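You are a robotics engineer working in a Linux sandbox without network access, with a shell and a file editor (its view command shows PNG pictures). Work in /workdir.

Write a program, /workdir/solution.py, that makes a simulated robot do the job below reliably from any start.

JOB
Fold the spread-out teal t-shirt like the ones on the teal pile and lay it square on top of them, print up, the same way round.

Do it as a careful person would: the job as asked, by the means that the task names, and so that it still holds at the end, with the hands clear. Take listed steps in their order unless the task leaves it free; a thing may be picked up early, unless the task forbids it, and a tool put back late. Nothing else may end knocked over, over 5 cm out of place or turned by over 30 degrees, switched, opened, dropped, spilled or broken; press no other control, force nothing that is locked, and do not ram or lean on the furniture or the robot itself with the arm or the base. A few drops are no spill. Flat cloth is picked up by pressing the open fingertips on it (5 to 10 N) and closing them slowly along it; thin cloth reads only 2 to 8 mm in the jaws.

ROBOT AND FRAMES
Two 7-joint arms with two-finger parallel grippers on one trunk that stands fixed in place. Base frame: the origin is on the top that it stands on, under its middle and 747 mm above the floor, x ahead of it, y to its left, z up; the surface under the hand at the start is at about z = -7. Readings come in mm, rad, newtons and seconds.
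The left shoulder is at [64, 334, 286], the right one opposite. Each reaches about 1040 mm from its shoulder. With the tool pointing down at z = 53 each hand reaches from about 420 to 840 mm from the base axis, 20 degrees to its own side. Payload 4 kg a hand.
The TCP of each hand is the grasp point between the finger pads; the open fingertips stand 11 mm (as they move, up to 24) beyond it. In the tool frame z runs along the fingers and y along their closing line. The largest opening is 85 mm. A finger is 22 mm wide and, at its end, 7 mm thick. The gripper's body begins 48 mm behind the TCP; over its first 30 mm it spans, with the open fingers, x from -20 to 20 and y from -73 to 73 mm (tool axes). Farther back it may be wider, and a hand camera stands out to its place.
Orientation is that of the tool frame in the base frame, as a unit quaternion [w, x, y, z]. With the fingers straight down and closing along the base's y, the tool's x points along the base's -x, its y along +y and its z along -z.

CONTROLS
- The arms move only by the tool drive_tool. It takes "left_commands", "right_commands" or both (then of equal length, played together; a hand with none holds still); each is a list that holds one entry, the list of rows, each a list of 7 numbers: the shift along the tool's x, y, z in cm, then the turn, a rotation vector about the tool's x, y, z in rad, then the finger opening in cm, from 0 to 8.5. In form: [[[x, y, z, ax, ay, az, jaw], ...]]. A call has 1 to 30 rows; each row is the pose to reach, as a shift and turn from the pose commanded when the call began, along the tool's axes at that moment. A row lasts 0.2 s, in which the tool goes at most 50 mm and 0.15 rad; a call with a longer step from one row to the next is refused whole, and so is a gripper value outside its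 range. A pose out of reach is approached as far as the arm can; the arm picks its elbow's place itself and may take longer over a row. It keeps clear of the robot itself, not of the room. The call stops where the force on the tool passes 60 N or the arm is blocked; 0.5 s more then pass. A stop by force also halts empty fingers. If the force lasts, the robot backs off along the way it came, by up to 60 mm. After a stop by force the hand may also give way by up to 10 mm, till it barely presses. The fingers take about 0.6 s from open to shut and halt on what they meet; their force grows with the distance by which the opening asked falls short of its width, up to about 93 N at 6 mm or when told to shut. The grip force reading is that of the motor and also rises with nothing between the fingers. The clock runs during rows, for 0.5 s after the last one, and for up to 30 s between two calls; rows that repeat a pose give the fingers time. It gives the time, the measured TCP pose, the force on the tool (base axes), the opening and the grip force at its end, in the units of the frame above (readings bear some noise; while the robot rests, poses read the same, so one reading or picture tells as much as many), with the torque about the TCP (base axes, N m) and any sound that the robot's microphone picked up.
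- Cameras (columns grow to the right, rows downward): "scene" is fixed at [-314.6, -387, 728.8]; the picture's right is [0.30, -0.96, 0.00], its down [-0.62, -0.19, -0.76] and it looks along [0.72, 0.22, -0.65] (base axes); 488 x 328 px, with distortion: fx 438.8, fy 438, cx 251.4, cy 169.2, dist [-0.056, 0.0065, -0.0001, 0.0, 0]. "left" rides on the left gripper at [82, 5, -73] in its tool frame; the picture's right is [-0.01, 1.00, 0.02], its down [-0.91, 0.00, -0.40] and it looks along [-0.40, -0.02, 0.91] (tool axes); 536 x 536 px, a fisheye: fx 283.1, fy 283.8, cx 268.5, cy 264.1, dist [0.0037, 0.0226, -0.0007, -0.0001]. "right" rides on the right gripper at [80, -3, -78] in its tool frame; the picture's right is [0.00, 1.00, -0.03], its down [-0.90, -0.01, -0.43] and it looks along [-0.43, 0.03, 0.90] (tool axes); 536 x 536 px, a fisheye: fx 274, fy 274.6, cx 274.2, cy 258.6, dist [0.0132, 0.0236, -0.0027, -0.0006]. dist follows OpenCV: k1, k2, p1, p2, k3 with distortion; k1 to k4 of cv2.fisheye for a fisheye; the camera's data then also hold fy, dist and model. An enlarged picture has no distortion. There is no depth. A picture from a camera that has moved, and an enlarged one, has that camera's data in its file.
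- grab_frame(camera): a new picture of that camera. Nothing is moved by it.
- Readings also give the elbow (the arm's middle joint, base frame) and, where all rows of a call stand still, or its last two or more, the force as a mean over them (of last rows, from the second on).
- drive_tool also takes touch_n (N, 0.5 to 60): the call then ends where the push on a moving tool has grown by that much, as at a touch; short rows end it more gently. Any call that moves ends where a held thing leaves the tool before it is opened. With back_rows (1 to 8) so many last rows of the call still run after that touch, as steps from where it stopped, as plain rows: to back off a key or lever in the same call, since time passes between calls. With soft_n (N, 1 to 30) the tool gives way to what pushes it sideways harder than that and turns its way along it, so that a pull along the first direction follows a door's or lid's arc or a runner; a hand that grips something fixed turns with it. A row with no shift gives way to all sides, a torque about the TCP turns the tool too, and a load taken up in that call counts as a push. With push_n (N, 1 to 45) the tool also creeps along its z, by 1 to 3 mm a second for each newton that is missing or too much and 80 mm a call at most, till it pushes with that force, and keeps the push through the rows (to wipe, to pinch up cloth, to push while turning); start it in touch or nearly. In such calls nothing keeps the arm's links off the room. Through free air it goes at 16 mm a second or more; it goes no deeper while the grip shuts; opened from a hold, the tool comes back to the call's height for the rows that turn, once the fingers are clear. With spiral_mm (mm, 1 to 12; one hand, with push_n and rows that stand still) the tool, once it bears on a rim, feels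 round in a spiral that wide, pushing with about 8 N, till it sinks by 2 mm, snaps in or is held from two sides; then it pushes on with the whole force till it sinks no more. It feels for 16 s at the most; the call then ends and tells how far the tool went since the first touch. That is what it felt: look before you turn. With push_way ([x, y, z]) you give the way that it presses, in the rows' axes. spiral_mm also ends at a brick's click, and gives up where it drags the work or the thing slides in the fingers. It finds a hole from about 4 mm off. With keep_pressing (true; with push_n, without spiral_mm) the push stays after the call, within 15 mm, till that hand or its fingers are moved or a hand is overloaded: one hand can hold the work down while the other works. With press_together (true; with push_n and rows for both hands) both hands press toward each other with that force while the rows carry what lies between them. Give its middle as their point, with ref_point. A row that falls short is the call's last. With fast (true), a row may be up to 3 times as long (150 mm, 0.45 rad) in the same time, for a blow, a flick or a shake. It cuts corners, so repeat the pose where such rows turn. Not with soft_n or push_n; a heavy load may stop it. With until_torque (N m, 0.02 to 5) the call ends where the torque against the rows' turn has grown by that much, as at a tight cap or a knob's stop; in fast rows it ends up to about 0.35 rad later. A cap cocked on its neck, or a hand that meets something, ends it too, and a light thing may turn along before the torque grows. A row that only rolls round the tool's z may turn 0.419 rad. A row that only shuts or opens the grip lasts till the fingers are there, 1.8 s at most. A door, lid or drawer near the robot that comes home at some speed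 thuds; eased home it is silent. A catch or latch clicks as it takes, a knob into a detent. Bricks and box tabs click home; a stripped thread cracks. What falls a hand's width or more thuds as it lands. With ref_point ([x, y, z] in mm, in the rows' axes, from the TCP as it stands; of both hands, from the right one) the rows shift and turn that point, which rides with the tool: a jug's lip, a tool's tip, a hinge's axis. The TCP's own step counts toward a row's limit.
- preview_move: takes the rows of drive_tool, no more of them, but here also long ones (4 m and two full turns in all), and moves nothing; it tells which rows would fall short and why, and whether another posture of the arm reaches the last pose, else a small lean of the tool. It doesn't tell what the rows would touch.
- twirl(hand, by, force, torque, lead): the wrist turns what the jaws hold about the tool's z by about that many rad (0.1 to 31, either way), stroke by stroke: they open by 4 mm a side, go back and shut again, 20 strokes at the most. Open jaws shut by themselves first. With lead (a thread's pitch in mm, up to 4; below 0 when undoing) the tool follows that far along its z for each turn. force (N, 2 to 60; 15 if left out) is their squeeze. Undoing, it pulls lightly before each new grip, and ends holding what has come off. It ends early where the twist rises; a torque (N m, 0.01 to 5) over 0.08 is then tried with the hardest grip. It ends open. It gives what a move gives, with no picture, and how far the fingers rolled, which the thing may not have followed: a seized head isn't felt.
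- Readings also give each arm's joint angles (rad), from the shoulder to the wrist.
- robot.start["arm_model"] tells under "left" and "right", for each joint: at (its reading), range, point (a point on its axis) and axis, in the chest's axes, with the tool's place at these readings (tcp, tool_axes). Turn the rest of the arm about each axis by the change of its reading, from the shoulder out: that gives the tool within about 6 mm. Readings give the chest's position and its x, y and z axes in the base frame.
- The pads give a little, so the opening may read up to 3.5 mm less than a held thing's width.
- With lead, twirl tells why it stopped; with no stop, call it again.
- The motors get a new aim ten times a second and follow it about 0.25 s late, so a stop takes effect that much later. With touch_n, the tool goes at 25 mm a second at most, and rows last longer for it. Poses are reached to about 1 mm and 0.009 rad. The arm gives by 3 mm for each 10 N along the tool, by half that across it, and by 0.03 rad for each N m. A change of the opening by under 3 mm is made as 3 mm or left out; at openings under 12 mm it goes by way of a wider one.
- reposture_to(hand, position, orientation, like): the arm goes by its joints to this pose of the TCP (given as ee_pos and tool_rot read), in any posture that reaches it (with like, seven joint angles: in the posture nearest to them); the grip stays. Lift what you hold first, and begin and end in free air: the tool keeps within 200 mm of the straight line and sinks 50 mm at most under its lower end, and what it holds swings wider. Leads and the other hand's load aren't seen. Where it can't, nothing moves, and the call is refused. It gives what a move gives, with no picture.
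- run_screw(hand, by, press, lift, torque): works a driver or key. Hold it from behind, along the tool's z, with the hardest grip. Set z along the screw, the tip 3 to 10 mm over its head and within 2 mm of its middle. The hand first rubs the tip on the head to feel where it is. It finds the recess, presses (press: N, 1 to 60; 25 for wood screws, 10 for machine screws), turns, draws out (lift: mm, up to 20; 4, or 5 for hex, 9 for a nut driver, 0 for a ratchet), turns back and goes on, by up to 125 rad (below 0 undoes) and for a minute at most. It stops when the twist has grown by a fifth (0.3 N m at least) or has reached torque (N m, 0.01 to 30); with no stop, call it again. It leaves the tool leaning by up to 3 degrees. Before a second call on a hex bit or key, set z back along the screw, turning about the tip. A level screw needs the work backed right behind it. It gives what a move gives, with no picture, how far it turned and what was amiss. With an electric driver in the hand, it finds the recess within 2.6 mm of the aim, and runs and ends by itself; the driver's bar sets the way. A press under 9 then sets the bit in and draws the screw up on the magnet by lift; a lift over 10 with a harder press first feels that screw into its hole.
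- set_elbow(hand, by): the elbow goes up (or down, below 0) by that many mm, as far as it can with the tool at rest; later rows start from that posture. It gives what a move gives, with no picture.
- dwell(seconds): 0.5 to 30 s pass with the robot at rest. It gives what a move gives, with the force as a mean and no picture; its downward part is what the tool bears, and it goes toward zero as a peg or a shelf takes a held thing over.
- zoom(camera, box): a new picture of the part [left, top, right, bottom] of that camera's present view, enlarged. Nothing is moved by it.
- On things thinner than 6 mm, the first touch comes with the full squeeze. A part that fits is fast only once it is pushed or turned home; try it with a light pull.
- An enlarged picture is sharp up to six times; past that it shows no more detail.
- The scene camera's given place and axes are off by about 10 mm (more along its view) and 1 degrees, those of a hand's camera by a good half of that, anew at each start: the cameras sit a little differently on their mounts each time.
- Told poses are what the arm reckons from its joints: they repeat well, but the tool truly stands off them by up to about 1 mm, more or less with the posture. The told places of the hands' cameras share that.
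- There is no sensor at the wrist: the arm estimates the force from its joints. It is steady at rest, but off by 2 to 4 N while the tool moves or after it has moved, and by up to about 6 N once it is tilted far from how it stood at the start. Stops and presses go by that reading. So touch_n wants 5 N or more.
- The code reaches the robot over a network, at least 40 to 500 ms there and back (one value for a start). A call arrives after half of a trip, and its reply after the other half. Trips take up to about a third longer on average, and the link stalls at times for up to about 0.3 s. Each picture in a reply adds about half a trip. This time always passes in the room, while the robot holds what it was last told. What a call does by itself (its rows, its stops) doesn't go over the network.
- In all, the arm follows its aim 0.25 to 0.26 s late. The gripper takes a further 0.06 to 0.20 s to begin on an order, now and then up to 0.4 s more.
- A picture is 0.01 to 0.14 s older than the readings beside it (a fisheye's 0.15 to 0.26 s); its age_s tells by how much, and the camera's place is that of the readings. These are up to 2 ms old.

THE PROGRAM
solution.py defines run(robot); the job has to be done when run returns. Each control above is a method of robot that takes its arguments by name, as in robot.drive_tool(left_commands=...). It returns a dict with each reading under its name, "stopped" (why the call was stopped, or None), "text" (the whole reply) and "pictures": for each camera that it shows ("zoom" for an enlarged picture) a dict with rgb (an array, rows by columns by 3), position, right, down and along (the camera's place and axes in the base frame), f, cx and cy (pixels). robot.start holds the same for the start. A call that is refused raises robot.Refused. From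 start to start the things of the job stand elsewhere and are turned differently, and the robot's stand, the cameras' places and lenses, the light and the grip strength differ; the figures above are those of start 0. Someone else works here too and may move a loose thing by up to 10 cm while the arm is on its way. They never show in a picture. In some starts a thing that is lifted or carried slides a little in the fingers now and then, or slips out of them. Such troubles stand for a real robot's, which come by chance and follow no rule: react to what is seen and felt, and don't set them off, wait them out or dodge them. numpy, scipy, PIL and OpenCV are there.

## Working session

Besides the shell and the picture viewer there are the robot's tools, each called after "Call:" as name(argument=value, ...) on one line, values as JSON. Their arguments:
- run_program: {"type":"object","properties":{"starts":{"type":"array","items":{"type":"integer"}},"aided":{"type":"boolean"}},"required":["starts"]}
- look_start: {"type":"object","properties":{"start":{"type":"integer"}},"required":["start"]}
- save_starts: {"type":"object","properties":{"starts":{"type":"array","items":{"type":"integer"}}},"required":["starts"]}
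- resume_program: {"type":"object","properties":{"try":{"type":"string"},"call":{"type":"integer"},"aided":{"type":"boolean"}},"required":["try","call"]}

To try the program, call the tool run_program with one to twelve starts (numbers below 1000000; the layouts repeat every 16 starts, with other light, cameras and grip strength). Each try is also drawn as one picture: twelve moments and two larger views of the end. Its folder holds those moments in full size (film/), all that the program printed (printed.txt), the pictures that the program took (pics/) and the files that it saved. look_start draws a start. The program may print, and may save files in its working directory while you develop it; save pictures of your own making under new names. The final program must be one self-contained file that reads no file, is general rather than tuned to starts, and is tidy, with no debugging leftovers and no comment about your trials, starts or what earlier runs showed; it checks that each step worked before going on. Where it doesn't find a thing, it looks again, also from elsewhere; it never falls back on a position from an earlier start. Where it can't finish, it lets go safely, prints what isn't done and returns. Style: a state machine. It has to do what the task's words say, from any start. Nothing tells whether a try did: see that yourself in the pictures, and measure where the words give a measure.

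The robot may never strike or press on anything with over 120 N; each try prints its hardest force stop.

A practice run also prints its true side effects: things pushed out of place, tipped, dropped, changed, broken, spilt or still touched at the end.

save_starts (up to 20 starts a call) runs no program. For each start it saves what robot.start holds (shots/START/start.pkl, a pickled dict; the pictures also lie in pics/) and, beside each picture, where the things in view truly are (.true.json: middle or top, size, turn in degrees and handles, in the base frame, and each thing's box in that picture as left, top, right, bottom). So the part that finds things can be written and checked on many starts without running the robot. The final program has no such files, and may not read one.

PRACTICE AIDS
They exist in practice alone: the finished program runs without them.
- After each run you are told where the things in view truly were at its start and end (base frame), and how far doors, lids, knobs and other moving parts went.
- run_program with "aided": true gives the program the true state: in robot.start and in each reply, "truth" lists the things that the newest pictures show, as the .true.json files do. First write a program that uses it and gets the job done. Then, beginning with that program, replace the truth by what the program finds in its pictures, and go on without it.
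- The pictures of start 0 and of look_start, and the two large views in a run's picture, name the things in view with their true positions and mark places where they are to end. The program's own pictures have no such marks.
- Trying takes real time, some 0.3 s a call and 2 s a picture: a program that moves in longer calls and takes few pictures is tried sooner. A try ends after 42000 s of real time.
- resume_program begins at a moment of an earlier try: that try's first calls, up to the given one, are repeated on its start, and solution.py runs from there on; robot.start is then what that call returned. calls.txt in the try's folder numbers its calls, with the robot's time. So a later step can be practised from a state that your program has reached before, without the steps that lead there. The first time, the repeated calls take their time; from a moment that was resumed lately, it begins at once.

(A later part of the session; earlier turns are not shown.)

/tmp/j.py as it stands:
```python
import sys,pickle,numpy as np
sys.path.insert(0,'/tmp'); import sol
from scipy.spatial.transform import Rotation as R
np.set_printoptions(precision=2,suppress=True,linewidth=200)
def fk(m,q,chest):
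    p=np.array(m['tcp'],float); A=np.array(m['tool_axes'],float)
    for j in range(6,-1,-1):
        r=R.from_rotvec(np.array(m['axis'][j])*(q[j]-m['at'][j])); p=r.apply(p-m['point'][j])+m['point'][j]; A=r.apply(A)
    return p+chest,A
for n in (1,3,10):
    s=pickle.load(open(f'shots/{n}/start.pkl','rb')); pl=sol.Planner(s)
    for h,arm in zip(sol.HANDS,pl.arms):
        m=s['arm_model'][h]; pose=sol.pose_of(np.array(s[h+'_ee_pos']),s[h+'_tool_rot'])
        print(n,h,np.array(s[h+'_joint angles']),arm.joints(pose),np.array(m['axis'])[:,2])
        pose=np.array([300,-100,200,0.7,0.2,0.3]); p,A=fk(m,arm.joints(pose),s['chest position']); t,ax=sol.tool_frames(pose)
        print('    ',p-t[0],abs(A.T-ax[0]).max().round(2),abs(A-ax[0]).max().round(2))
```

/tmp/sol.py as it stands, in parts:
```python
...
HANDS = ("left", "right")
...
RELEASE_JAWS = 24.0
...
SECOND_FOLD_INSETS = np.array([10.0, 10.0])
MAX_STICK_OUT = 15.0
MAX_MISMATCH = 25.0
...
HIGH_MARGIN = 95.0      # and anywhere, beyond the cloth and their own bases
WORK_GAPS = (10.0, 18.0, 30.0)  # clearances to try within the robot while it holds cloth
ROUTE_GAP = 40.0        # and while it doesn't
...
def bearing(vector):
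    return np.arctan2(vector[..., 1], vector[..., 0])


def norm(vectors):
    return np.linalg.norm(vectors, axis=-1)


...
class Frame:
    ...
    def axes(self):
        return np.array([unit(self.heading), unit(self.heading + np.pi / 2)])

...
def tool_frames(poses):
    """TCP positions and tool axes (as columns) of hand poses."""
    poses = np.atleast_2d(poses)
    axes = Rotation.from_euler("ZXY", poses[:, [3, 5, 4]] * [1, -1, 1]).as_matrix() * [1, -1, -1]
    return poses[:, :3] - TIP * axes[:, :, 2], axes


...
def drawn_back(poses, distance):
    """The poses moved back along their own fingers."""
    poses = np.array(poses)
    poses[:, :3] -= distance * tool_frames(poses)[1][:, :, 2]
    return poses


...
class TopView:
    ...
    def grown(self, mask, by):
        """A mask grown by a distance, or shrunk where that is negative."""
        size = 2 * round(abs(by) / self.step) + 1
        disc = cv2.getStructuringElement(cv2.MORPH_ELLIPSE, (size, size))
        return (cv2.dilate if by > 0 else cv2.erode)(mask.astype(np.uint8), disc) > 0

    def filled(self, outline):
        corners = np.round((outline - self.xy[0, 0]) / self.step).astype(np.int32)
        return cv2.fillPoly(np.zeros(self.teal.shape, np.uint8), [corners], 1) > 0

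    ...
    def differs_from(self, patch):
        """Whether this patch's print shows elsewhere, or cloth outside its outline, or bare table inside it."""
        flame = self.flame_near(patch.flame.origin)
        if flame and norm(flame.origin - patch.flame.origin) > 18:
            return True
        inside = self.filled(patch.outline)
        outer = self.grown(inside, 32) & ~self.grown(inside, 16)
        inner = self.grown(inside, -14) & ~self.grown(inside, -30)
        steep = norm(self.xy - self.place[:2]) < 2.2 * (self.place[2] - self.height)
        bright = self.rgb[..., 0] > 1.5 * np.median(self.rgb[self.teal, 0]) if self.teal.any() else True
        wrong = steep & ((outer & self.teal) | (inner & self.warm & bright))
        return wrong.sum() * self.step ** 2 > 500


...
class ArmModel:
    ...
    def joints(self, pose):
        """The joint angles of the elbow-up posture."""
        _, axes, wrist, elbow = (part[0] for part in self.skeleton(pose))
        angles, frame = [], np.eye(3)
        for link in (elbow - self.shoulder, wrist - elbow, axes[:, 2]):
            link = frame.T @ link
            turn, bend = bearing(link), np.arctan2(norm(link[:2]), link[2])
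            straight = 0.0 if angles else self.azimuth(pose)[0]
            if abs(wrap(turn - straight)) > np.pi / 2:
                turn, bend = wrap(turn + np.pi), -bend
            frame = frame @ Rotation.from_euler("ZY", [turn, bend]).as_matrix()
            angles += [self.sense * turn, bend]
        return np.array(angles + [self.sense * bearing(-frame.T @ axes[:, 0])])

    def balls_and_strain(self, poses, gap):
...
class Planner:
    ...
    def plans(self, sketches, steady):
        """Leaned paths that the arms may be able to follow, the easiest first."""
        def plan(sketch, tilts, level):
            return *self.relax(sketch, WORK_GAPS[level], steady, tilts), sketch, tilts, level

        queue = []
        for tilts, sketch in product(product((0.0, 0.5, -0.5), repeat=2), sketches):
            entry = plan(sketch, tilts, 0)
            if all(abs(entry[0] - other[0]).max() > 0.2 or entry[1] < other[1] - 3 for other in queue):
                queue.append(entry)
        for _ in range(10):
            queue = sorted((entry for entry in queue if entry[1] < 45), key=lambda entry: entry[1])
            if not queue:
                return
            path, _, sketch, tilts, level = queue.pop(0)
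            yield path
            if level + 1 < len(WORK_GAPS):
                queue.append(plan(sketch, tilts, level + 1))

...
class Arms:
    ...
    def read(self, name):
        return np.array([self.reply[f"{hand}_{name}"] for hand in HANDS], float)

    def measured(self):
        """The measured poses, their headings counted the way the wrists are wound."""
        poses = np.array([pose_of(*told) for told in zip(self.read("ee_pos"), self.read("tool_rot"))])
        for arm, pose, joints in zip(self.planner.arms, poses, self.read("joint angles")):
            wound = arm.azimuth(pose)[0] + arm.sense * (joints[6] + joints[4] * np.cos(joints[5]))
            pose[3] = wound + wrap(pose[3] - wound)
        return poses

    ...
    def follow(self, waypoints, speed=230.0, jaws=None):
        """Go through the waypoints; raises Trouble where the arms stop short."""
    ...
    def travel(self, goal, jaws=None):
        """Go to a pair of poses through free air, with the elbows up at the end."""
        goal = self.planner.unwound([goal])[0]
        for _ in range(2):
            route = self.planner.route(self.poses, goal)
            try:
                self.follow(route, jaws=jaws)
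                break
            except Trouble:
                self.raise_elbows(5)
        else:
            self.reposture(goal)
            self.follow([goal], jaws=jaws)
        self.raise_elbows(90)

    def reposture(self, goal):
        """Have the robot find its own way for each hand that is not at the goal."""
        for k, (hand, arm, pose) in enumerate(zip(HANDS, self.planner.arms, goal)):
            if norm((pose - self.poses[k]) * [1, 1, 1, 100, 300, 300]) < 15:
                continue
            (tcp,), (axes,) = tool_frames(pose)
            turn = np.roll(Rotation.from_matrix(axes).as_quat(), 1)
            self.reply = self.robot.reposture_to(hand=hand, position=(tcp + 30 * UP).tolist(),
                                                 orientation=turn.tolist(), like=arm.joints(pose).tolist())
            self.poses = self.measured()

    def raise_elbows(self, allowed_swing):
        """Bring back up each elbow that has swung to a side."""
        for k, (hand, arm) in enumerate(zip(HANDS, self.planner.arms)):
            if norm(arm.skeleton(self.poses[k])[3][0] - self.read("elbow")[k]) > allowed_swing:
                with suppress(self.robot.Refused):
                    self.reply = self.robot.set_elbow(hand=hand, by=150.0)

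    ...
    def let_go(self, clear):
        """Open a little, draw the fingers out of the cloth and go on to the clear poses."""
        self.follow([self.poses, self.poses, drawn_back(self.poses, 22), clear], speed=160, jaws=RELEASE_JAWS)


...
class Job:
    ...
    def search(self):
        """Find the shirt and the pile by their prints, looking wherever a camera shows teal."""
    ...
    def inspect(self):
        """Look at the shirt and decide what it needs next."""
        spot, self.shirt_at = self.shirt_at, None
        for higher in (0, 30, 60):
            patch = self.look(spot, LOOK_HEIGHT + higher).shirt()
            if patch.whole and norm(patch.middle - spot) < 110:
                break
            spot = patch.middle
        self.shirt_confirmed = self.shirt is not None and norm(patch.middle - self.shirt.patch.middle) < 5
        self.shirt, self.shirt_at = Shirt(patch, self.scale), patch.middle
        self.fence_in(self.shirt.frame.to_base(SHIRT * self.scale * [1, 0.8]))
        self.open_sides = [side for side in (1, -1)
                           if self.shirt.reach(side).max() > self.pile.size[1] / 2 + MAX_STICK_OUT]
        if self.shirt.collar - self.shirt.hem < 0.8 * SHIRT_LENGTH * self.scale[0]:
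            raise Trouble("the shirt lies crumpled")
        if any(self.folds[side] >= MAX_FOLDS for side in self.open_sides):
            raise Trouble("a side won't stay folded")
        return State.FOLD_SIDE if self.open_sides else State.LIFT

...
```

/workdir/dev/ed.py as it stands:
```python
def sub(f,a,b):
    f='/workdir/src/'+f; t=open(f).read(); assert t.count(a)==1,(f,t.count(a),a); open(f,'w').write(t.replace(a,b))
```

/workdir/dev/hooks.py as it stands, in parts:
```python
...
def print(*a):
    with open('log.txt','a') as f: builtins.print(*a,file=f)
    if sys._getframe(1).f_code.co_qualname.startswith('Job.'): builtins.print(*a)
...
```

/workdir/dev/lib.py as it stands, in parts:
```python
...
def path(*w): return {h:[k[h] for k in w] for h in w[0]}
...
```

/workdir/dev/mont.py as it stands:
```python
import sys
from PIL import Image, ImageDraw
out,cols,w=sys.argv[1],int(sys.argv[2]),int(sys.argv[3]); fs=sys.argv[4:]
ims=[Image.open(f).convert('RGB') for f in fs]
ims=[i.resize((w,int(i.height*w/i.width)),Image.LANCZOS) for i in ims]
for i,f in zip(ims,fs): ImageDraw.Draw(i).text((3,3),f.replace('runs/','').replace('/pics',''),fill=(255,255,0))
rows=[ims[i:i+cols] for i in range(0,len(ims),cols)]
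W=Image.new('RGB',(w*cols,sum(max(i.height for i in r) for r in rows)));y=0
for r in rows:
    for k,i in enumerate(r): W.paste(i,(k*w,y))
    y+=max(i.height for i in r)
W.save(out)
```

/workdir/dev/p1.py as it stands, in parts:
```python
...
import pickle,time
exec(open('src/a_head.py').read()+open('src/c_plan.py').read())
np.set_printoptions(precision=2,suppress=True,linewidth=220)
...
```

```bash
cd /workdir && cat > dev/fl.py <<'E'
"""per side: reach at hem/mid, hem corner before, hanging, after, pinch width, end extent"""
import sys,re,numpy as np
def loc(p,o,a): 
    p=np.array(p,float)[...,:2]-o; return p@np.array([[np.cos(a),-np.sin(a)],[np.sin(a),np.cos(a)]])
rows=[]
for d in sys.argv[1:]:
    t=open(d+'/log.txt').read(); i=t.rfind('SHIRT')
    if 'END' not in t or 'TRUTH' not in t: continue
    m=re.match(r'SHIRT \[(.*?)\] (\S+)',t[i:]); o=np.array(m[1].split(),float); a=np.radians(float(m[2]))
    r=[np.array(x.split(),float) for x in re.findall(r'^ +-?1 \[(.*)\]',t[i:],re.M)[:2]]
    r1=[np.array(x.split(),float) for x in re.findall(r'^ +-?1 \[(.*)\]',t,re.M)]
    first=next((k%2 for k,x in enumerate(r1) if x.max()<150))
    T=lambda s:[eval(x) for x in re.findall(r'TRUTH (\[\[.*\]\])',s)]
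    b=loc(T(t[:i])[-1],o,a)
    e=t.index('\nEND'); p,an=map(eval,re.findall(r'TPILE (\[.*\]) (\S+)',t[:e])[-1]); an=np.radians(an+90)
    k=t.find('== lay',i); h=loc(T(t[k:])[0],p[:2],an) if k>0 else 0*b
    f=loc(T(t[:e])[-1],p[:2],an)
    w=[re.findall(r' w([\d.]+)',l) for l in t[i:].split('\n') if re.match(r'#\d+ (follow<(pinch|stack|carry|lift|lay))',l)][-1]
    en=re.search(r'END \[(.*?)\] \[(.*?)\]',t); ext=[float(en[2].split()[1]),-float(en[1].split()[1])]
    out=[d[5:].replace('start','')]
    for k,s in enumerate((1,-1)):
        row=[1 if k==first else 2,r[k][1],r[k][8],r[k][14],s*b[k,1],s*h[k,1],s*f[k,1],ext[k]]
        rows.append(row+[float(w[k]),k]); out.append('f%d r %d %d %d c %3d %3d %3d ext %3d'%tuple(row)+f' w{w[k]}'+('*' if ext[k]>96 else ' '))
    print(*out,sep=' | ')
np.save('/tmp/fl.npy',rows)
E
python3 dev/fl.py runs/019_* runs/02[0124]_*; grep -h PARAM runs/019_*/log.txt runs/02[01]_*/log.txt | cut -d' ' -f3- | sort | uniq -c
```

```text
019_18 | f1 r 67 64 64 c   9  19  24 ext  85 w5.1  | f2 r 61 64 68 c  -1  20  33 ext  79 w6.4 
019_24 | f1 r 75 73 74 c  25  37  39 ext  82 w4.8  | f2 r 56 68 67 c -11  -5  -4 ext  77 w2.8 
019_28 | f2 r 56 64 71 c -10  39  49 ext  85 w2.4  | f1 r 81 92 79 c  28  38  41 ext  76 w4.5 
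019_32 | f1 r 62 63 66 c  -3  16  15 ext  78 w6.1  | f2 r 67 68 70 c  10  14  25 ext  78 w6.8 
019_33 | f2 r 61 65 68 c   3  11  16 ext  76 w4.9  | f1 r 65 65 68 c   6   2  19 ext  75 w4.3 
019_34 | f1 r 70 65 63 c  15   8  18 ext  78 w6.8  | f2 r 62 66 71 c   0   5   8 ext  79 w7.8 
019_36 | f1 r 70 73 76 c  14  31  38 ext  88 w5.8  | f2 r 75 78 75 c  31  38  59 ext  95 w5.1 
019_38 | f1 r 61 63 66 c  -1  28  29 ext  92 w4.3  | f2 r 68 72 68 c  22  37  41 ext  78 w5.2 
019_41 | f1 r 71 64 62 c  16  12  11 ext  77 w5.2  | f2 r 56 61 65 c  -4   9   9 ext  76 w7.2 
019_42 | f2 r 64 67 71 c   4  19  24 ext  86 w6.4  | f1 r 72 71 73 c  22  37  39 ext  86 w5.2 
019_45 | f1 r 66 64 64 c   6  18  17 ext  83 w4.4  | f2 r 62 64 67 c   2  15  30 ext  78 w6.5 
019_46 | f1 r 68 63 61 c  15  14  10 ext  76 w5.2  | f2 r 58 63 68 c  -1  11  21 ext  76 w3.5 
020_18 | f1 r 73 74 79 c  40  34  41 ext  89 w5.6  | f2 r 81 79 76 c  35  34  38 ext  84 w5.1 
020_24 | f1 r 88 87 89 c  49  53  68 ext 104 w3.6* | f2 r 68 72 72 c  23  55  79 ext  96 w4.8 
020_28 | f2 r 67 67 66 c  17  21  27 ext  88 w6.0  | f1 r 74 73 76 c  26  35  41 ext  77 w5.1 
020_32 | f1 r 66 69 71 c   1  13  19 ext  78 w6.5  | f2 r 71 71 71 c  18  23  33 ext  78 w6.8 
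020_33 | f2 r 75 72 69 c  26  16  25 ext  72 w5.9  | f1 r 60 62 65 c  15  18  20 ext  77 w4.9 
020_34 | f1 r 66 65 64 c  10  22  28 ext  82 w5.3  | f2 r 71 72 67 c  21  22  32 ext  80 w7.1 
020_36 | f1 r 78 75 76 c  26  27  36 ext  81 w3.8  | f2 r 62 65 67 c   0  14  37 ext  78 w4.8 
020_38 | f1 r 67 69 70 c  23  26  40 ext  85 w4.3  | f2 r 70 76 76 c  20  21  24 ext  77 w5.9 
020_41 | f1 r 70 73 76 c  17  11  19 ext  89 w7.2  | f2 r 69 70 67 c  35  29  39 ext  79 w6.4 
020_42 | f2 r 63 66 67 c  15  67  96 ext 102 w4.3* | f1 r 71 73 76 c  17  21  26 ext  84 w7.6 
020_45 | f1 r 80 77 74 c  65  46  46 ext  86 w6.8  | f2 r 62 66 68 c   5  22  32 ext  77 w6.8 
020_46 | f1 r 68 68 74 c  14   6  13 ext  83 w4.9  | f2 r 71 70 73 c  27  28  33 ext  75 w6.3 
021_24 | f1 r 59 62 66 c  -2  11  13 ext  80 w4.0  | f2 r 72 73 68 c  28  13  36 ext  79 w6.4 
021_28 | f2 r 55 62 68 c  -4 -16  -8 ext  68 w3.3  | f1 r 0 76 78 c   6  12  14 ext  79 w5.1 
021_32 | f1 r 52 58 62 c -21  18  30 ext  82 w6.1  | f2 r 80 75 71 c  26  24  33 ext  78 w8.0 
021_35 | f1 r 76 72 75 c  28  20  20 ext  74 w4.8  | f2 r 76 73 68 c  28  28  32 ext  77 w4.8 
021_36 | f1 r 74 76 77 c  23  11  27 ext  87 w6.1  | f2 r 75 75 72 c  28  28  27 ext  81 w6.7 
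021_37 | f2 r 73 68 66 c  23  15  11 ext  81 w6.8  | f1 r 57 63 71 c   0  -3  -1 ext  77 w6.5 
021_38 | f1 r 72 69 72 c  17  18  25 ext  86 w4.3  | f2 r 70 71 67 c  22  37  51 ext  79 w4.3 
021_39 | f1 r 73 71 72 c  16  25  37 ext  83 w4.8  | f2 r 67 69 66 c  11  39  75 ext  87 w4.4 
021_42 | f2 r 73 72 69 c  23  23  30 ext  88 w8.0  | f1 r 69 71 74 c  15  21  23 ext  83 w7.6 
021_44 | f2 r 76 72 67 c  27  34  36 ext  77 w4.1  | f1 r 59 66 72 c   0   5  12 ext  77 w5.9 
021_47 | f1 r 74 72 75 c  29  34  36 ext  87 w6.5  | f2 r 71 73 72 c  36  42  49 ext  88 w6.0 
022_24 | f1 r 69 73 75 c  19  12  21 ext  88 w5.2  | f2 r 79 76 69 c  34  37  52 ext  86 w5.2 
022_39 | f1 r 73 73 75 c  24  23  34 ext  85 w4.0  | f2 r 72 71 70 c  22  21  28 ext  78 w4.4 
022_48 | f1 r 64 65 67 c  12  15  32 ext  79 w7.2  | f2 r 80 76 70 c  33  29  43 ext  76 w6.4 
022_49 | f2 r 68 68 68 c  23  34  41 ext  90 w6.8  | f1 r 66 73 78 c  40  39  48 ext  85 w6.1 
022_50 | f1 r 78 72 76 c  29  31  49 ext  91 w3.5  | f2 r 77 73 73 c  29  25  35 ext  83 w4.9 
022_51 | f1 r 66 62 62 c   5   1  12 ext  74 w5.3  | f2 r 76 72 68 c  26  29  43 ext  77 w5.9 
022_52 | f1 r 75 74 76 c  27  43  48 ext  84 w5.5  | f2 r 70 70 68 c  21  28  43 ext  80 w6.5 
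022_53 | f2 r 78 72 70 c  29   9  12 ext  75 w5.7  | f1 r 55 67 73 c  24  27  34 ext  80 w6.1 
022_54 | f1 r 70 73 74 c  22  10  14 ext  83 w5.4  | f2 r 75 74 70 c  34  31  72 ext  86 w7.5 
022_57 | f1 r 69 67 68 c  17  19  22 ext  80 w6.8  | f2 r 70 70 69 c  20  34  51 ext  75 w6.4 
022_58 | f2 r 73 75 71 c  25  24  51 ext  80 w5.9  | f1 r 66 71 74 c   7  21  -1 ext  95 w5.3 
022_59 | f1 r 83 77 77 c  35  27  27 ext  88 w6.1  | f2 r 71 70 70 c  22  37  46 ext  80 w4.3 
024_64 | f1 r 65 67 70 c  31  27  35 ext  82 w7.6  | f2 r 79 81 78 c  32  18  22 ext  86 w6.5 
024_65 | f2 r 76 72 70 c  30  12  20 ext  81 w6.8  | f1 r 59 64 71 c   0  14  22 ext  77 w6.8 
024_66 | f1 r 86 81 78 c  47  56  60 ext  94 w6.1  | f2 r 68 70 70 c  17  45  78 ext 103 w7.1*
024_68 | f1 r 75 71 70 c  30  19  23 ext  87 w6.7  | f2 r 71 73 69 c  18  12  20 ext  79 w6.3 
024_69 | f2 r 72 70 70 c  27  20  27 ext  88 w4.8  | f1 r 67 70 73 c  14  29  28 ext  75 w5.5 
024_70 | f1 r 76 66 69 c  34  16  20 ext  77 w4.8  | f2 r 75 71 72 c  31  17  19 ext  77 w6.0 
024_71 | f1 r 89 80 75 c  52  43  48 ext  94 w5.2  | f2 r 61 67 67 c  17  63 100 ext 104 w4.8*
024_72 | f1 r 73 66 68 c  28  18  23 ext  83 w4.5  | f2 r 73 73 69 c  29  39  48 ext  78 w6.7 
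024_73 | f1 r 66 65 69 c   7   1   4 ext  86 w6.3  | f2 r 67 68 69 c  16  15  40 ext  76 w7.1 
024_74 | f2 r 73 70 70 c  26  41  99 ext  88 w4.0  | f1 r 73 74 79 c  25  32  13 ext 100 w6.1*
024_75 | f1 r 80 75 76 c  38  27  29 ext  87 w5.6  | f2 r 70 71 73 c  23  38  54 ext  86 w6.1 
      9 {'inset': 14, 'jaw': 44.0, 'squeeze': 4, 'twist': 0.17, 'mid': 0, 'bulge': 0, 'pat': 16, 'wide': 16, 'most': 4, 'pats': [(10, 0), (-35, 0), (-70, 22), (-70, -22)]}
      5 {'inset': 14, 'jaw': 44.0, 'squeeze': 4, 'twist': 0.17, 'mid': 0, 'bulge': 0, 'pat': 18}
      2 {'inset': 14, 'jaw': 48.0, 'squeeze': 4, 'twist': 0.14, 'mid': 0, 'bulge': 0, 'pat': 16, 'wide': 16, 'most': 4, 'pats': [(10, 0), (-35, 0), (-70, 22), (-70, -22)]}
      1 {'inset': 14, 'jaw': 48.0, 'squeeze': 4, 'twist': 0.14, 'mid': 0, 'bulge': 0, 'pat': 16, 'wide': 80, 'most': 3, 'pats': [(10, 0), (-35, 0), (-70, 22), (-70, -22)]}
      7 {'inset': 14, 'jaw': 50.0, 'squeeze': 4, 'twist': 0.12, 'mid': 0, 'bulge': 0, 'pat': 18}
      6 {'inset': 14, 'jaw': 52.0, 'squeeze': 4, 'twist': 0.15, 'mid': 0, 'bulge': 0, 'pat': 16, 'thin': 1.55, 'pats': [(10, 0), (-35, 0), (-70, 22), (-70, -22)]}
      1 {'inset': 18, 'jaw': 38.0, 'squeeze': 4, 'twist': 0.15, 'mid': 0, 'bulge': 0, 'pat': 16, 'thin': 1.8, 'pats': [(10, 0), (-35, 0), (-70, 22), (-70, -22)]}
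      1 {'inset': 18, 'jaw': 50.0, 'squeeze': 4, 'twist': 0.15, 'mid': 0, 'bulge': 0, 'pat': 16, 'thin': 9, 'pats': [(10, 0), (-35, 0), (-70, 22), (-70, -22)]}
      4 {'inset': 18, 'jaw': 52.0, 'squeeze': 4, 'twist': 0.15, 'mid': 0, 'bulge': 0, 'pat': 16, 'thin': 1.55, 'pats': [(10, 0), (-35, 0), (-70, 22), (-70, -22)]}
```

```bash
cd /workdir && grep -n "INSET" runs/019_start32/solution.py | head; grep -n -A32 "def fold_side" runs/019_start32/solution.py | cut -c1-170; ls runs/024_start71/pics/*png runs/024_start71/film | tr '\n' ' '
```

```text
34:FIRST_FOLD_INSETS = np.array([14.0, 13.0])      # fold line within the pile's width, at hem and shoulder
35:SECOND_FOLD_INSETS = np.array([16.0, 12.0])
1005:        across = self.pile.size[1] / 2 - SECOND_FOLD_INSETS
1012:            across = self.pile.size[1] / 2 - FIRST_FOLD_INSETS
1000:    def fold_side(self):
1001-        """Fold one side, sleeve and all, under the body."""
1002-        shirt, frame = self.shirt, self.shirt.frame
1003-        side, drag = self.open_sides[0], 15.0
1004-        along = np.array([shirt.hem + 25, shirt.collar - 48])
1005-        across = self.pile.size[1] / 2 - SECOND_FOLD_INSETS
1006-        if len(self.open_sides) == 2:
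1007-            # The first fold can be drawn taut, and takes the shirt away from the nearer arm's base.
1008-            base = min(self.planner.bases, key=lambda base: norm(base - self.shirt_at))
1009-            away = unit(bearing(self.shirt_at - base)) @ frame.axes[1]
1010-            side = 1 if away > 0 else -1
1011-            drag = 45 + abs(away) * np.clip(335 - norm(base - self.shirt_at), 0, 60)
1012-            across = self.pile.size[1] / 2 - FIRST_FOLD_INSETS
1013-            self.fence_in(frame.to_base(SHIRT * self.scale * [1, 0.5] + [0, side * drag]))
1014-        across = np.minimum(across, np.interp(along, shirt.stations, shirt.reach(side)) - SIDE_JAWS / 2)
1015-        flap = SHIRT[:, 1].max() * self.scale[1] - across[1] - 3
1016-        pinches = np.c_[along, side * across]
1017-        path = self.approach([side_fold_path(frame, side, pinches[::order], flap, drag, self.cloth_z - 2, turns)
1018-                              for order, *turns in product((1, -1), (0, np.pi), (0, np.pi))], SIDE_JAWS, 15.0)
1019-        self.take_hold(path)
1020-        self.folds[side] += 1
1021-        # Even after a slip the rest of the path is the tidiest way down; the next look tells how it went.
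1022-        for part, speed in ((path[2:4], 140), (path[4:-1], 120)):
1023-            with suppress(Trouble):
1024-                self.arms.follow(part, speed)
1025-        self.arms.let_go(path[-1])
1026-        return State.INSPECT
1027-
1028-    def lift(self):
1029-        """Lift the strip by its middle, so that it hangs in half, and bring it over the pile."""
1030-        shirt, pile = self.shirt, self.pile
1031-        left, right = shirt.reach(1), shirt.reach(-1)
1032-        slope, offset = np.polyfit(shirt.stations, (left - right) / 2, 1)
runs/024_start71/pics/000_left.png runs/024_start71/pics/000_right.png runs/024_start71/pics/000_scene.png runs/024_start71/pics/001_scene.png runs/024_start71/pics/002_left.png runs/024_start71/pics/003_right.png runs/024_start71/pics/007_right.png runs/024_start71/pics/011_right.png runs/024_start71/pics/015_right.png runs/024_start71/pics/019_right.png runs/024_start71/pics/023_right.png runs/024_start71/pics/028_right.png runs/024_start71/pics/032_right.png runs/024_start71/pics/036_right.png runs/024_start71/pics/045_right.png runs/024_start71/pics/055_right.png runs/024_start71/pics/063_right.png runs/024_start71/pics/072_right.png runs/024_start71/pics/081_right.png runs/024_start71/pics/085_right.png runs/024_start71/pics/092_right.png runs/024_start71/pics/100_right.png runs/024_start71/pics/104_right.png runs/024_start71/pics/105_right.png runs/024_start71/pics/108_left.png  runs/024_start71/film: 00_0s.png 01_6s.png 02_23s.png 03_34s.png 04_47s.png 05_68s.png 06_80s.png 07_102s.png 08_119s.png 09_134s.png 10_167s.png 11_187s.png 
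```

View /workdir/runs/024_start71/film.png

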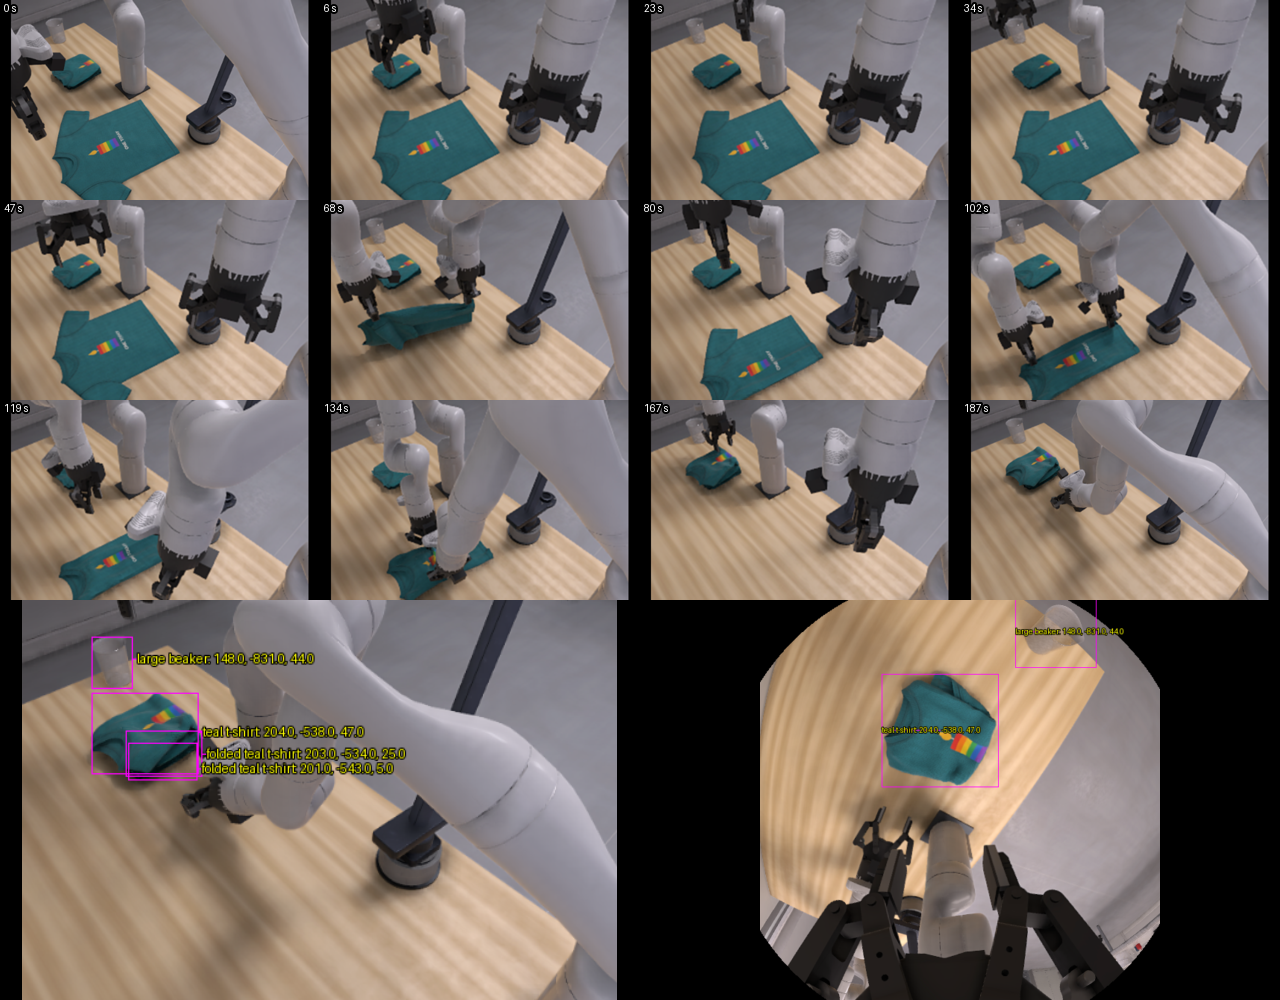

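```bash
cd /workdir && cat dev/ed.py; head -c 300 dev/starts.py; echo; cat > /tmp/e.py <<'E'
import sys; sys.path.insert(0,'dev')
from ed import sub
sub('src/c_plan.py','''            angles += [self.sense * turn, bend]
        return np.array(angles + [self.sense * bearing(-frame.T @ axes[:, 0])])
''','''            angles += [turn, bend]
        angles = np.array(angles + [bearing(-frame.T @ axes[:, 0])])
        angles[::2] *= self.sense * np.array([1, -1, -1, -1])
        return angles
''')
sub('src/c_plan.py','for _ in range(10):\n            queue','for _ in range(MAX_PLANS):\n            queue')
sub('src/a_head.py','WORK_GAPS = (10.0, 18.0, 30.0)  # clearances to try within the robot while it holds cloth','MAX_PLANS = 16          # to try for one fold\nWORK_GAPS = (10.0, 18.0, 30.0, 45.0)    # clearances to try within the robot while it holds cloth')
sub('src/d_motion.py','''            self.reposture(goal)
            self.follow([goal], jaws=jaws)''','''            for k in np.flatnonzero(norm((goal - self.poses) * [1, 1, 1, 100, 300, 300]) > 15):
                self.reposture(k, drawn_back(goal, 30)[k])
            self.follow([goal], jaws=jaws)''')
s=open('src/d_motion.py').read(); a=s.index('    def reposture(self, goal)'); b=s.index('    def raise_elbows')
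open('src/d_motion.py','w').write(s[:a]+'''    def reposture(self, k, pose):
        """Have the robot find its own way to one hand's pose, in the elbow-up posture."""
        (tcp,), (axes,) = tool_frames(pose)
        turn = np.roll(Rotation.from_matrix(axes).as_quat(), 1)
        self.reply = self.robot.reposture_to(hand=HANDS[k], position=tcp.tolist(), orientation=turn.tolist(),
                                             like=self.planner.arms[k].joints(pose).tolist())
        self.poses = self.measured()

    def untwist(self):
        """Turn back each upper arm that has wound round against its shoulder while it stood upright."""
        for k in np.flatnonzero(abs(self.read("joint angles")[:, 2]) > 1.3):
            with suppress(self.robot.Refused):
                self.reposture(k, self.poses[k])

'''+s[b:])
sub('src/d_motion.py','''        self.follow([self.poses, self.poses, drawn_back(self.poses, 22), clear], speed=160, jaws=RELEASE_JAWS)''','''        self.follow([self.poses, self.poses, drawn_back(self.poses, 22), clear], speed=160,
                    jaws=np.maximum(self.jaws, RELEASE_JAWS))''')
sub('src/e_job.py','''            spot = patch.middle
        self.shirt_confirmed''','''            spot = patch.middle
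        self.arms.untwist()
        self.shirt_confirmed''')
sub('src/b_vision.py','''        inside = self.filled(patch.outline)
        outer = self.grown(inside, 32) & ~self.grown(inside, 16)
''','''        foot, above = self.place[:2], self.place[2] - self.height
        inside = self.filled(patch.outline)
        hidden = inside | self.filled(foot + (patch.outline - foot) * above / (above - BULGE))
        outer = self.grown(hidden, 28) & ~self.grown(hidden, 12)
''')
sub('src/b_vision.py','steep = norm(self.xy - self.place[:2]) < 2.2 * (self.place[2] - self.height)','steep = norm(self.xy - foot) < 2.2 * above')
sub('src/a_head.py','MAX_STICK_OUT = 15.0','BULGE = 16.0            # how high a folded edge may stand\nMAX_STICK_OUT = 15.0')
E
python3 /tmp/e.py; cat src/[a-e]_*.py > /tmp/sol.py; python3 /tmp/j.py | head -4; python3 dev/replay.py runs/024_* runs/023_* 2>&1 | tail -30; sed -n 1,60p dev/faults.py
```

```text
def sub(f,a,b):
    f='/workdir/src/'+f; t=open(f).read(); assert t.count(a)==1,(f,t.count(a),a); open(f,'w').write(t.replace(a,b))
STARTS={27294.1: 3, 26316.6: 23, 27466.4: 8, 25887.1: 5, 27048.7: 17, 27183.0: 26, 26654.2: 27, 26860.0: 21, 27221.4: 9, 27394.6: 2, 26349.7: 11, 25567.3: 25, 26094.6: 13, 27382.3: 6, 26312.5: 14, 26859.3: 19, 26371.1: 29, 26363.5: 30, 27249.4: 24, 26502.7: 7, 25735.1: 0, 25711.7: 31, 26475.9: 22, 2
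1 left [ 0.71  0.84  0.03  0.59 -0.02  1.71  2.45] [ 0.7   0.84 -0.    0.59  0.    1.71 -2.44] [-1.    0.    0.67  0.02  0.14 -0.   -1.  ]
     [87.7  63.79 -0.03] 1.59 1.59
1 right [-0.29  0.46  0.44  1.42 -0.2   1.3  -2.4 ] [-0.57  0.45  0.    1.41 -0.    1.29  2.58] [ 1.    0.   -0.9  -0.19  0.26 -0.    1.  ]
     [-115.52   76.14    0.24] 0.59 0.56
024_start64 dh0.0 - dh-0.1 - dh0.1 -! dh-0.0 -
024_start65 dh0.0 - dh0.0 - dh0.1 -
024_start66 dh-0.0 - dh0.0 -! dh-0.0 -! dh0.2 -
024_start67 dh0.0 - dh-0.1 - dh-0.0 dh-0.2 dh0.1 dh0.3
024_start68 dh0.1 1 dh-0.0 - dh0.0 -
024_start69 dh0.0 - dh0.0 - dh0.1 -
024_start70 dh0.1 - dh-0.0 - dh-0.0 -
024_start71 dh0.0 2 dh0.1 4 dh0.1 -
024_start72 dh0.1 - dh-0.0 - dh0.4 -
024_start73 dh-0.0 - dh-0.1 - dh-0.2 -
024_start74 dh0.0 - dh-0.0 - dh0.0 13
024_start75 dh0.0 - dh0.0 - dh0.2 -
023_start0 dh0.0 - dh0.0 - dh-0.1 - dh-0.1 -
023_start1 dh0.0 - dh0.0 - dh-0.0 30!
023_start11 dh-0.0 - dh-0.1 - dh-0.2 - dh-0.4 -
023_start12 dh0.0 - dh-0.0 - dh0.0 -
Traceback (most recent call last):
  File "/workdir/dev/replay.py", line 15, in <module>
    pa=sol.TopView(p,err,p['position'][:2],z+4*(k>0),420.).shirt(); sh=sol.Shirt(pa,sc); out.append(f'dh{np.degrees(sh.frame.heading)-old[k]:.1f}'); k+=1
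                                                                                                                                      ~~~^^^
IndexError: list index out of range
EXP={0:dict(shirt=(0,[40,30],0)),1:dict(shirt=(2,[10,28],.15)),13:dict(shirt=(1,[70,-55],0)),
     2:dict(pile=([60,-40],.2)),3:dict(pile=([80,-50],0)),12:dict(pile=([-70,50],-.2)),
     5:dict(slip=('fold_side',0,'left')),6:dict(slip=('fold_side',1,'right')),7:dict(miss=1),
     8:dict(slip=('lift',2,'both')),9:dict(slip=('lift',2,'left')),11:dict(thin=1)}
_job=[None]
_insp=Job.inspect
def _i(self):
    global TWO_LAYERS
    _job[0]=self; r=_insp(self)
    if P.get('thin'): TWO_LAYERS=9
    if P.get('shirt') and sum(self.folds.values())==P['shirt'][0]:
        _,d,a=P.pop('shirt'); s=self.shirt; old=Frame(s.patch.middle,0); new=Frame(s.patch.middle+d,a)
        mv=lambda p:new.to_base(old.to_local(p))
        s.patch.outline=mv(s.patch.outline); s.frame=Frame(mv(s.frame.origin),s.frame.heading+a); self.shirt_at=s.patch.middle
    return r
Job.inspect=_i
_lift=Job.lift
def _l(self):
    if P.get('pile'):
        d,a=P.pop('pile'); self.pile.frame=Frame(self.pile.frame.origin+d,self.pile.frame.heading+a); self.pile_at=self.pile.frame.origin; self.fence_in(self.pile.surroundings)
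    return _lift(self)
Job.lift=_l
_fol=Arms.follow
def _f(self,wp,*a,**k):
    s=P.get('slip')
    if s and _st[0]==s[0] and not self.jaws.any() and 'jaws' not in k and sum(_job[0].folds.values())-(s[0]=='fold_side')==s[1]:
        P.pop('slip'); _fol(self,wp[:1],*a,**k)
        _fol(self,[self.poses]*3,jaws=[20*(s[2]!='right'),20*(s[2]!='left')]); _fol(self,[self.poses]*2,jaws=0.0)
        return _fol(self,wp[1:],*a,**k)
    return _fol(self,wp,*a,**k)
Arms.follow=_f
_shut=Arms.shut
def _sh(self):
    if P.pop('miss',0):
        p=self.poses.copy(); p[0,2]+=14; self.follow([p])
    _shut(self)
Arms.shut=_sh
Job.verify=_verify; _dump('verify')Traceback (most recent call last):
  File "/tmp/e.py", line 3, in <module>
    sub('src/c_plan.py','''            angles += [self.sense * turn, bend]
    ~~~^^^^^^^^^^^^^^^^^^^^^^^^^^^^^^^^^^^^^^^^^^^^^^^^^^^^^^^^^^^^^^^^^^^
            return np.array(angles + [self.sense * bearing(-frame.T @ axes[:, 0])])
            ^^^^^^^^^^^^^^^^^^^^^^^^^^^^^^^^^^^^^^^^^^^^^^^^^^^^^^^^^^^^^^^^^^^^^^^
    ...<3 lines>...
            return angles
            ^^^^^^^^^^^^^
    ''')
    ^^^^
  File "/workdir/dev/ed.py", line 2, in sub
    f='/workdir/src/'+f; t=open(f).read(); assert t.count(a)==1,(f,t.count(a),a); open(f,'w').write(t.replace(a,b))
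                           ~~~~^^^
FileNotFoundError: [Errno 2] No such file or directory: '/workdir/src/src/c_plan.py'
```

```bash
cd /workdir && sed -n '/== lay/,$p' runs/024_start74/log.txt | sed 's/ g[0-9.]* q/ q/g' | cut -c1-230 | head -30; grep PILE runs/024_start74/log.txt | sed -n '/^PILE/p'; ls runs/024_start74/tv*lay*; python3 dev/mont.py pics/m.png 3 440 runs/024_start74/tv*lay*
```

```text
== lay after call 71
   TRUTH [[198.0, -151.0, 42.0], [190.0, -226.0, 50.0], [202.0, -175.0, 102.0], [210.0, -239.0, 120.0]] [232.0, -209.0, 76.0] 230.0 [200.0, -199.0, 147.0] 0.13
   TPILE [100.0, -168.0, 25.0] -102.0
PLAN 0.2 9 [[192.87, -102.08, 174.38, 1.62, 0.62, -0.04], [197.8, -208.34, 174.38, 1.62, 0.18, 0.28]] [[0.42, -0.66], [0.32, 0.42]]
PREVIEW every row is in reach
#74 follow<carry t167.8 r864 [58,-95,69] Fz0.1 w4.0 q[0.5,0.9,-0.8,2.2,-1.2,0.2,-1.6] | [43,-213,72] Fz1.8 w6.1 q[1.9,0.5,-0.3,2.5,0.5,0.7,-1.1]
#75 follow<let_go t169.6 r890 [70,-94,132] Fz-0.3 w23.9 q[0.9,0.5,-0.4,2.2,-1.0,0.4,-2.0] | [54,-216,130] Fz-0.8 w23.9 q[2.1,0.4,-0.4,2.5,0.4,1.0,-1.3]
#76 follow<travel t176.7 r898 [218,227,368] Fz0.6 w23.9 q[0.5,-0.2,0.0,1.8,-0.0,1.6,-1.5] | [224,-182,224] Fz-0.2 w23.9 q[1.8,-0.2,0.8,2.3,0.3,1.0,1.3]
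#77 follow<travel t180.5 r901 [209,177,363] Fz1.0 w23.9 q[0.6,-0.2,-0.1,1.9,-0.0,1.5,-1.7] | [147,-147,270] Fz-0.2 w23.9 q[2.1,-0.3,0.7,2.2,0.2,1.2,2.0]
#78 raise_elbows<travel t181.8 r902 [209,177,363] Fz0.9 w23.9 q[0.6,-0.2,-0.1,1.9,-0.0,1.5,-1.7] | [147,-147,270] Fz-0.6 w23.9 q[1.9,-0.3,0.6,2.2,0.2,1.2,2.1]
   !! right hand out of reach, approached as far as the arm can: row 1
   TRUTH [[186.0, -88.0, 27.0], [193.0, -210.0, 48.0], [150.0, -144.0, 40.0], [148.0, -192.0, 51.0]] [184.0, -155.0, 44.0] 72.0 [103.0, -161.0, 47.0] 0.29
   TPILE [104.0, -168.0, 25.0] -107.0
PLAN 0.6 1 [[209.89, 175.77, 340.0, 1.0, 0.0, 0.0], [111.88, -159.08, 42.94, 1.62, 0.21, -0.0]] [[0.0, 0.0], [0.26, -0.39]]
#81 follow<travel t188.2 r907 [210,176,363] Fz0.6 w54.0 q[0.6,-0.2,-0.1,1.9,-0.0,1.5,-1.7] | [112,-158,155] Fz0.6 w54.0 q[1.6,0.0,0.3,2.4,0.0,0.8,0.3]
PREVIEW every row is in reach
#83 follow<smooth t195.0 r945 [210,176,363] Fz0.4 w54.0 q[0.6,-0.2,-0.1,1.9,-0.0,1.5,-1.7] | [41,-180,99] Fz-0.9 w54.0 q[1.3,0.4,0.1,2.5,-0.4,0.7,0.8]
#84 follow<smooth t197.5 r958 [210,176,363] Fz0.4 w54.0 q[0.6,-0.2,-0.1,1.9,-0.0,1.5,-1.7] | [40,-182,154] Fz-2.8 w54.0 q[1.4,0.0,0.1,2.5,-0.3,0.9,0.6]
== verify after call 84
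#85 follow<travel t201.8 r961 [210,176,363] Fz0.4 w54.0 q[0.6,-0.2,-0.1,1.9,-0.0,1.5,-1.7] | [148,-90,270] Fz-2.4 w54.0 q[1.3,-0.1,0.1,2.1,0.0,1.2,-0.0]
   TRUTH [[179.0, -85.0, 26.0], [189.0, -206.0, 49.0], [145.0, -141.0, 40.0], [143.0, -190.0, 51.0]] [178.0, -152.0, 44.0] 69.0 [97.0, -160.0, 46.0] 0.29
   TPILE [100.0, -166.0, 25.0] -106.0
#88 follow<travel t207.6 r965 [210,176,363] Fz0.3 w54.0 q[0.6,-0.2,-0.1,1.9,-0.0,1.5,-1.7] | [147,-147,270] Fz-0.4 w54.0 q[1.6,-0.2,0.4,2.2,0.1,1.2,2.2]
   TRUTH [[179.0, -85.0, 26.0], [189.0, -206.0, 49.0], [145.0, -141.0, 40.0], [143.0, -190.0, 51.0]] [178.0, -152.0, 44.0] 69.0 [97.0, -160.0, 46.0] 0.29
   TPILE [100.0, -166.0, 25.0] -106.0
PILE [  97.303 -166.464] 3.498582466693503 [187.491 186.928] Frame(origin=array([-24.342,   8.6  ]), heading=np.float64(-0.028727765301870205)) 49.19224354232409
END [ -99. -100.] [92. 88.] flame [-29.   2.] -1 dz 22
Not done: cloth sticks out at a side
   TRUTH [[179.0, -85.0, 26.0], [189.0, -206.0, 49.0], [145.0, -141.0, 40.0], [143.0, -190.0, 51.0]] [178.0, -152.0, 44.0] 69.0 [97.0, -160.0, 46.0] 0.29
   TPILE [100.0, -166.0, 25.0] -106.0
PILE [  97.755 -168.911] -12.914682494089186 [175.079 164.42 ] Frame(origin=array([-25.251,   6.477]), heading=np.float64(0.024323775277428072)) 22.34510682625268
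PILE [  97.303 -166.464] 3.498582466693503 [187.491 186.928] Frame(origin=array([-24.342,   8.6  ]), heading=np.float64(-0.028727765301870205)) 49.19224354232409
runs/024_start74/tv19_lay.png
runs/024_start74/tv20_lay.png
```

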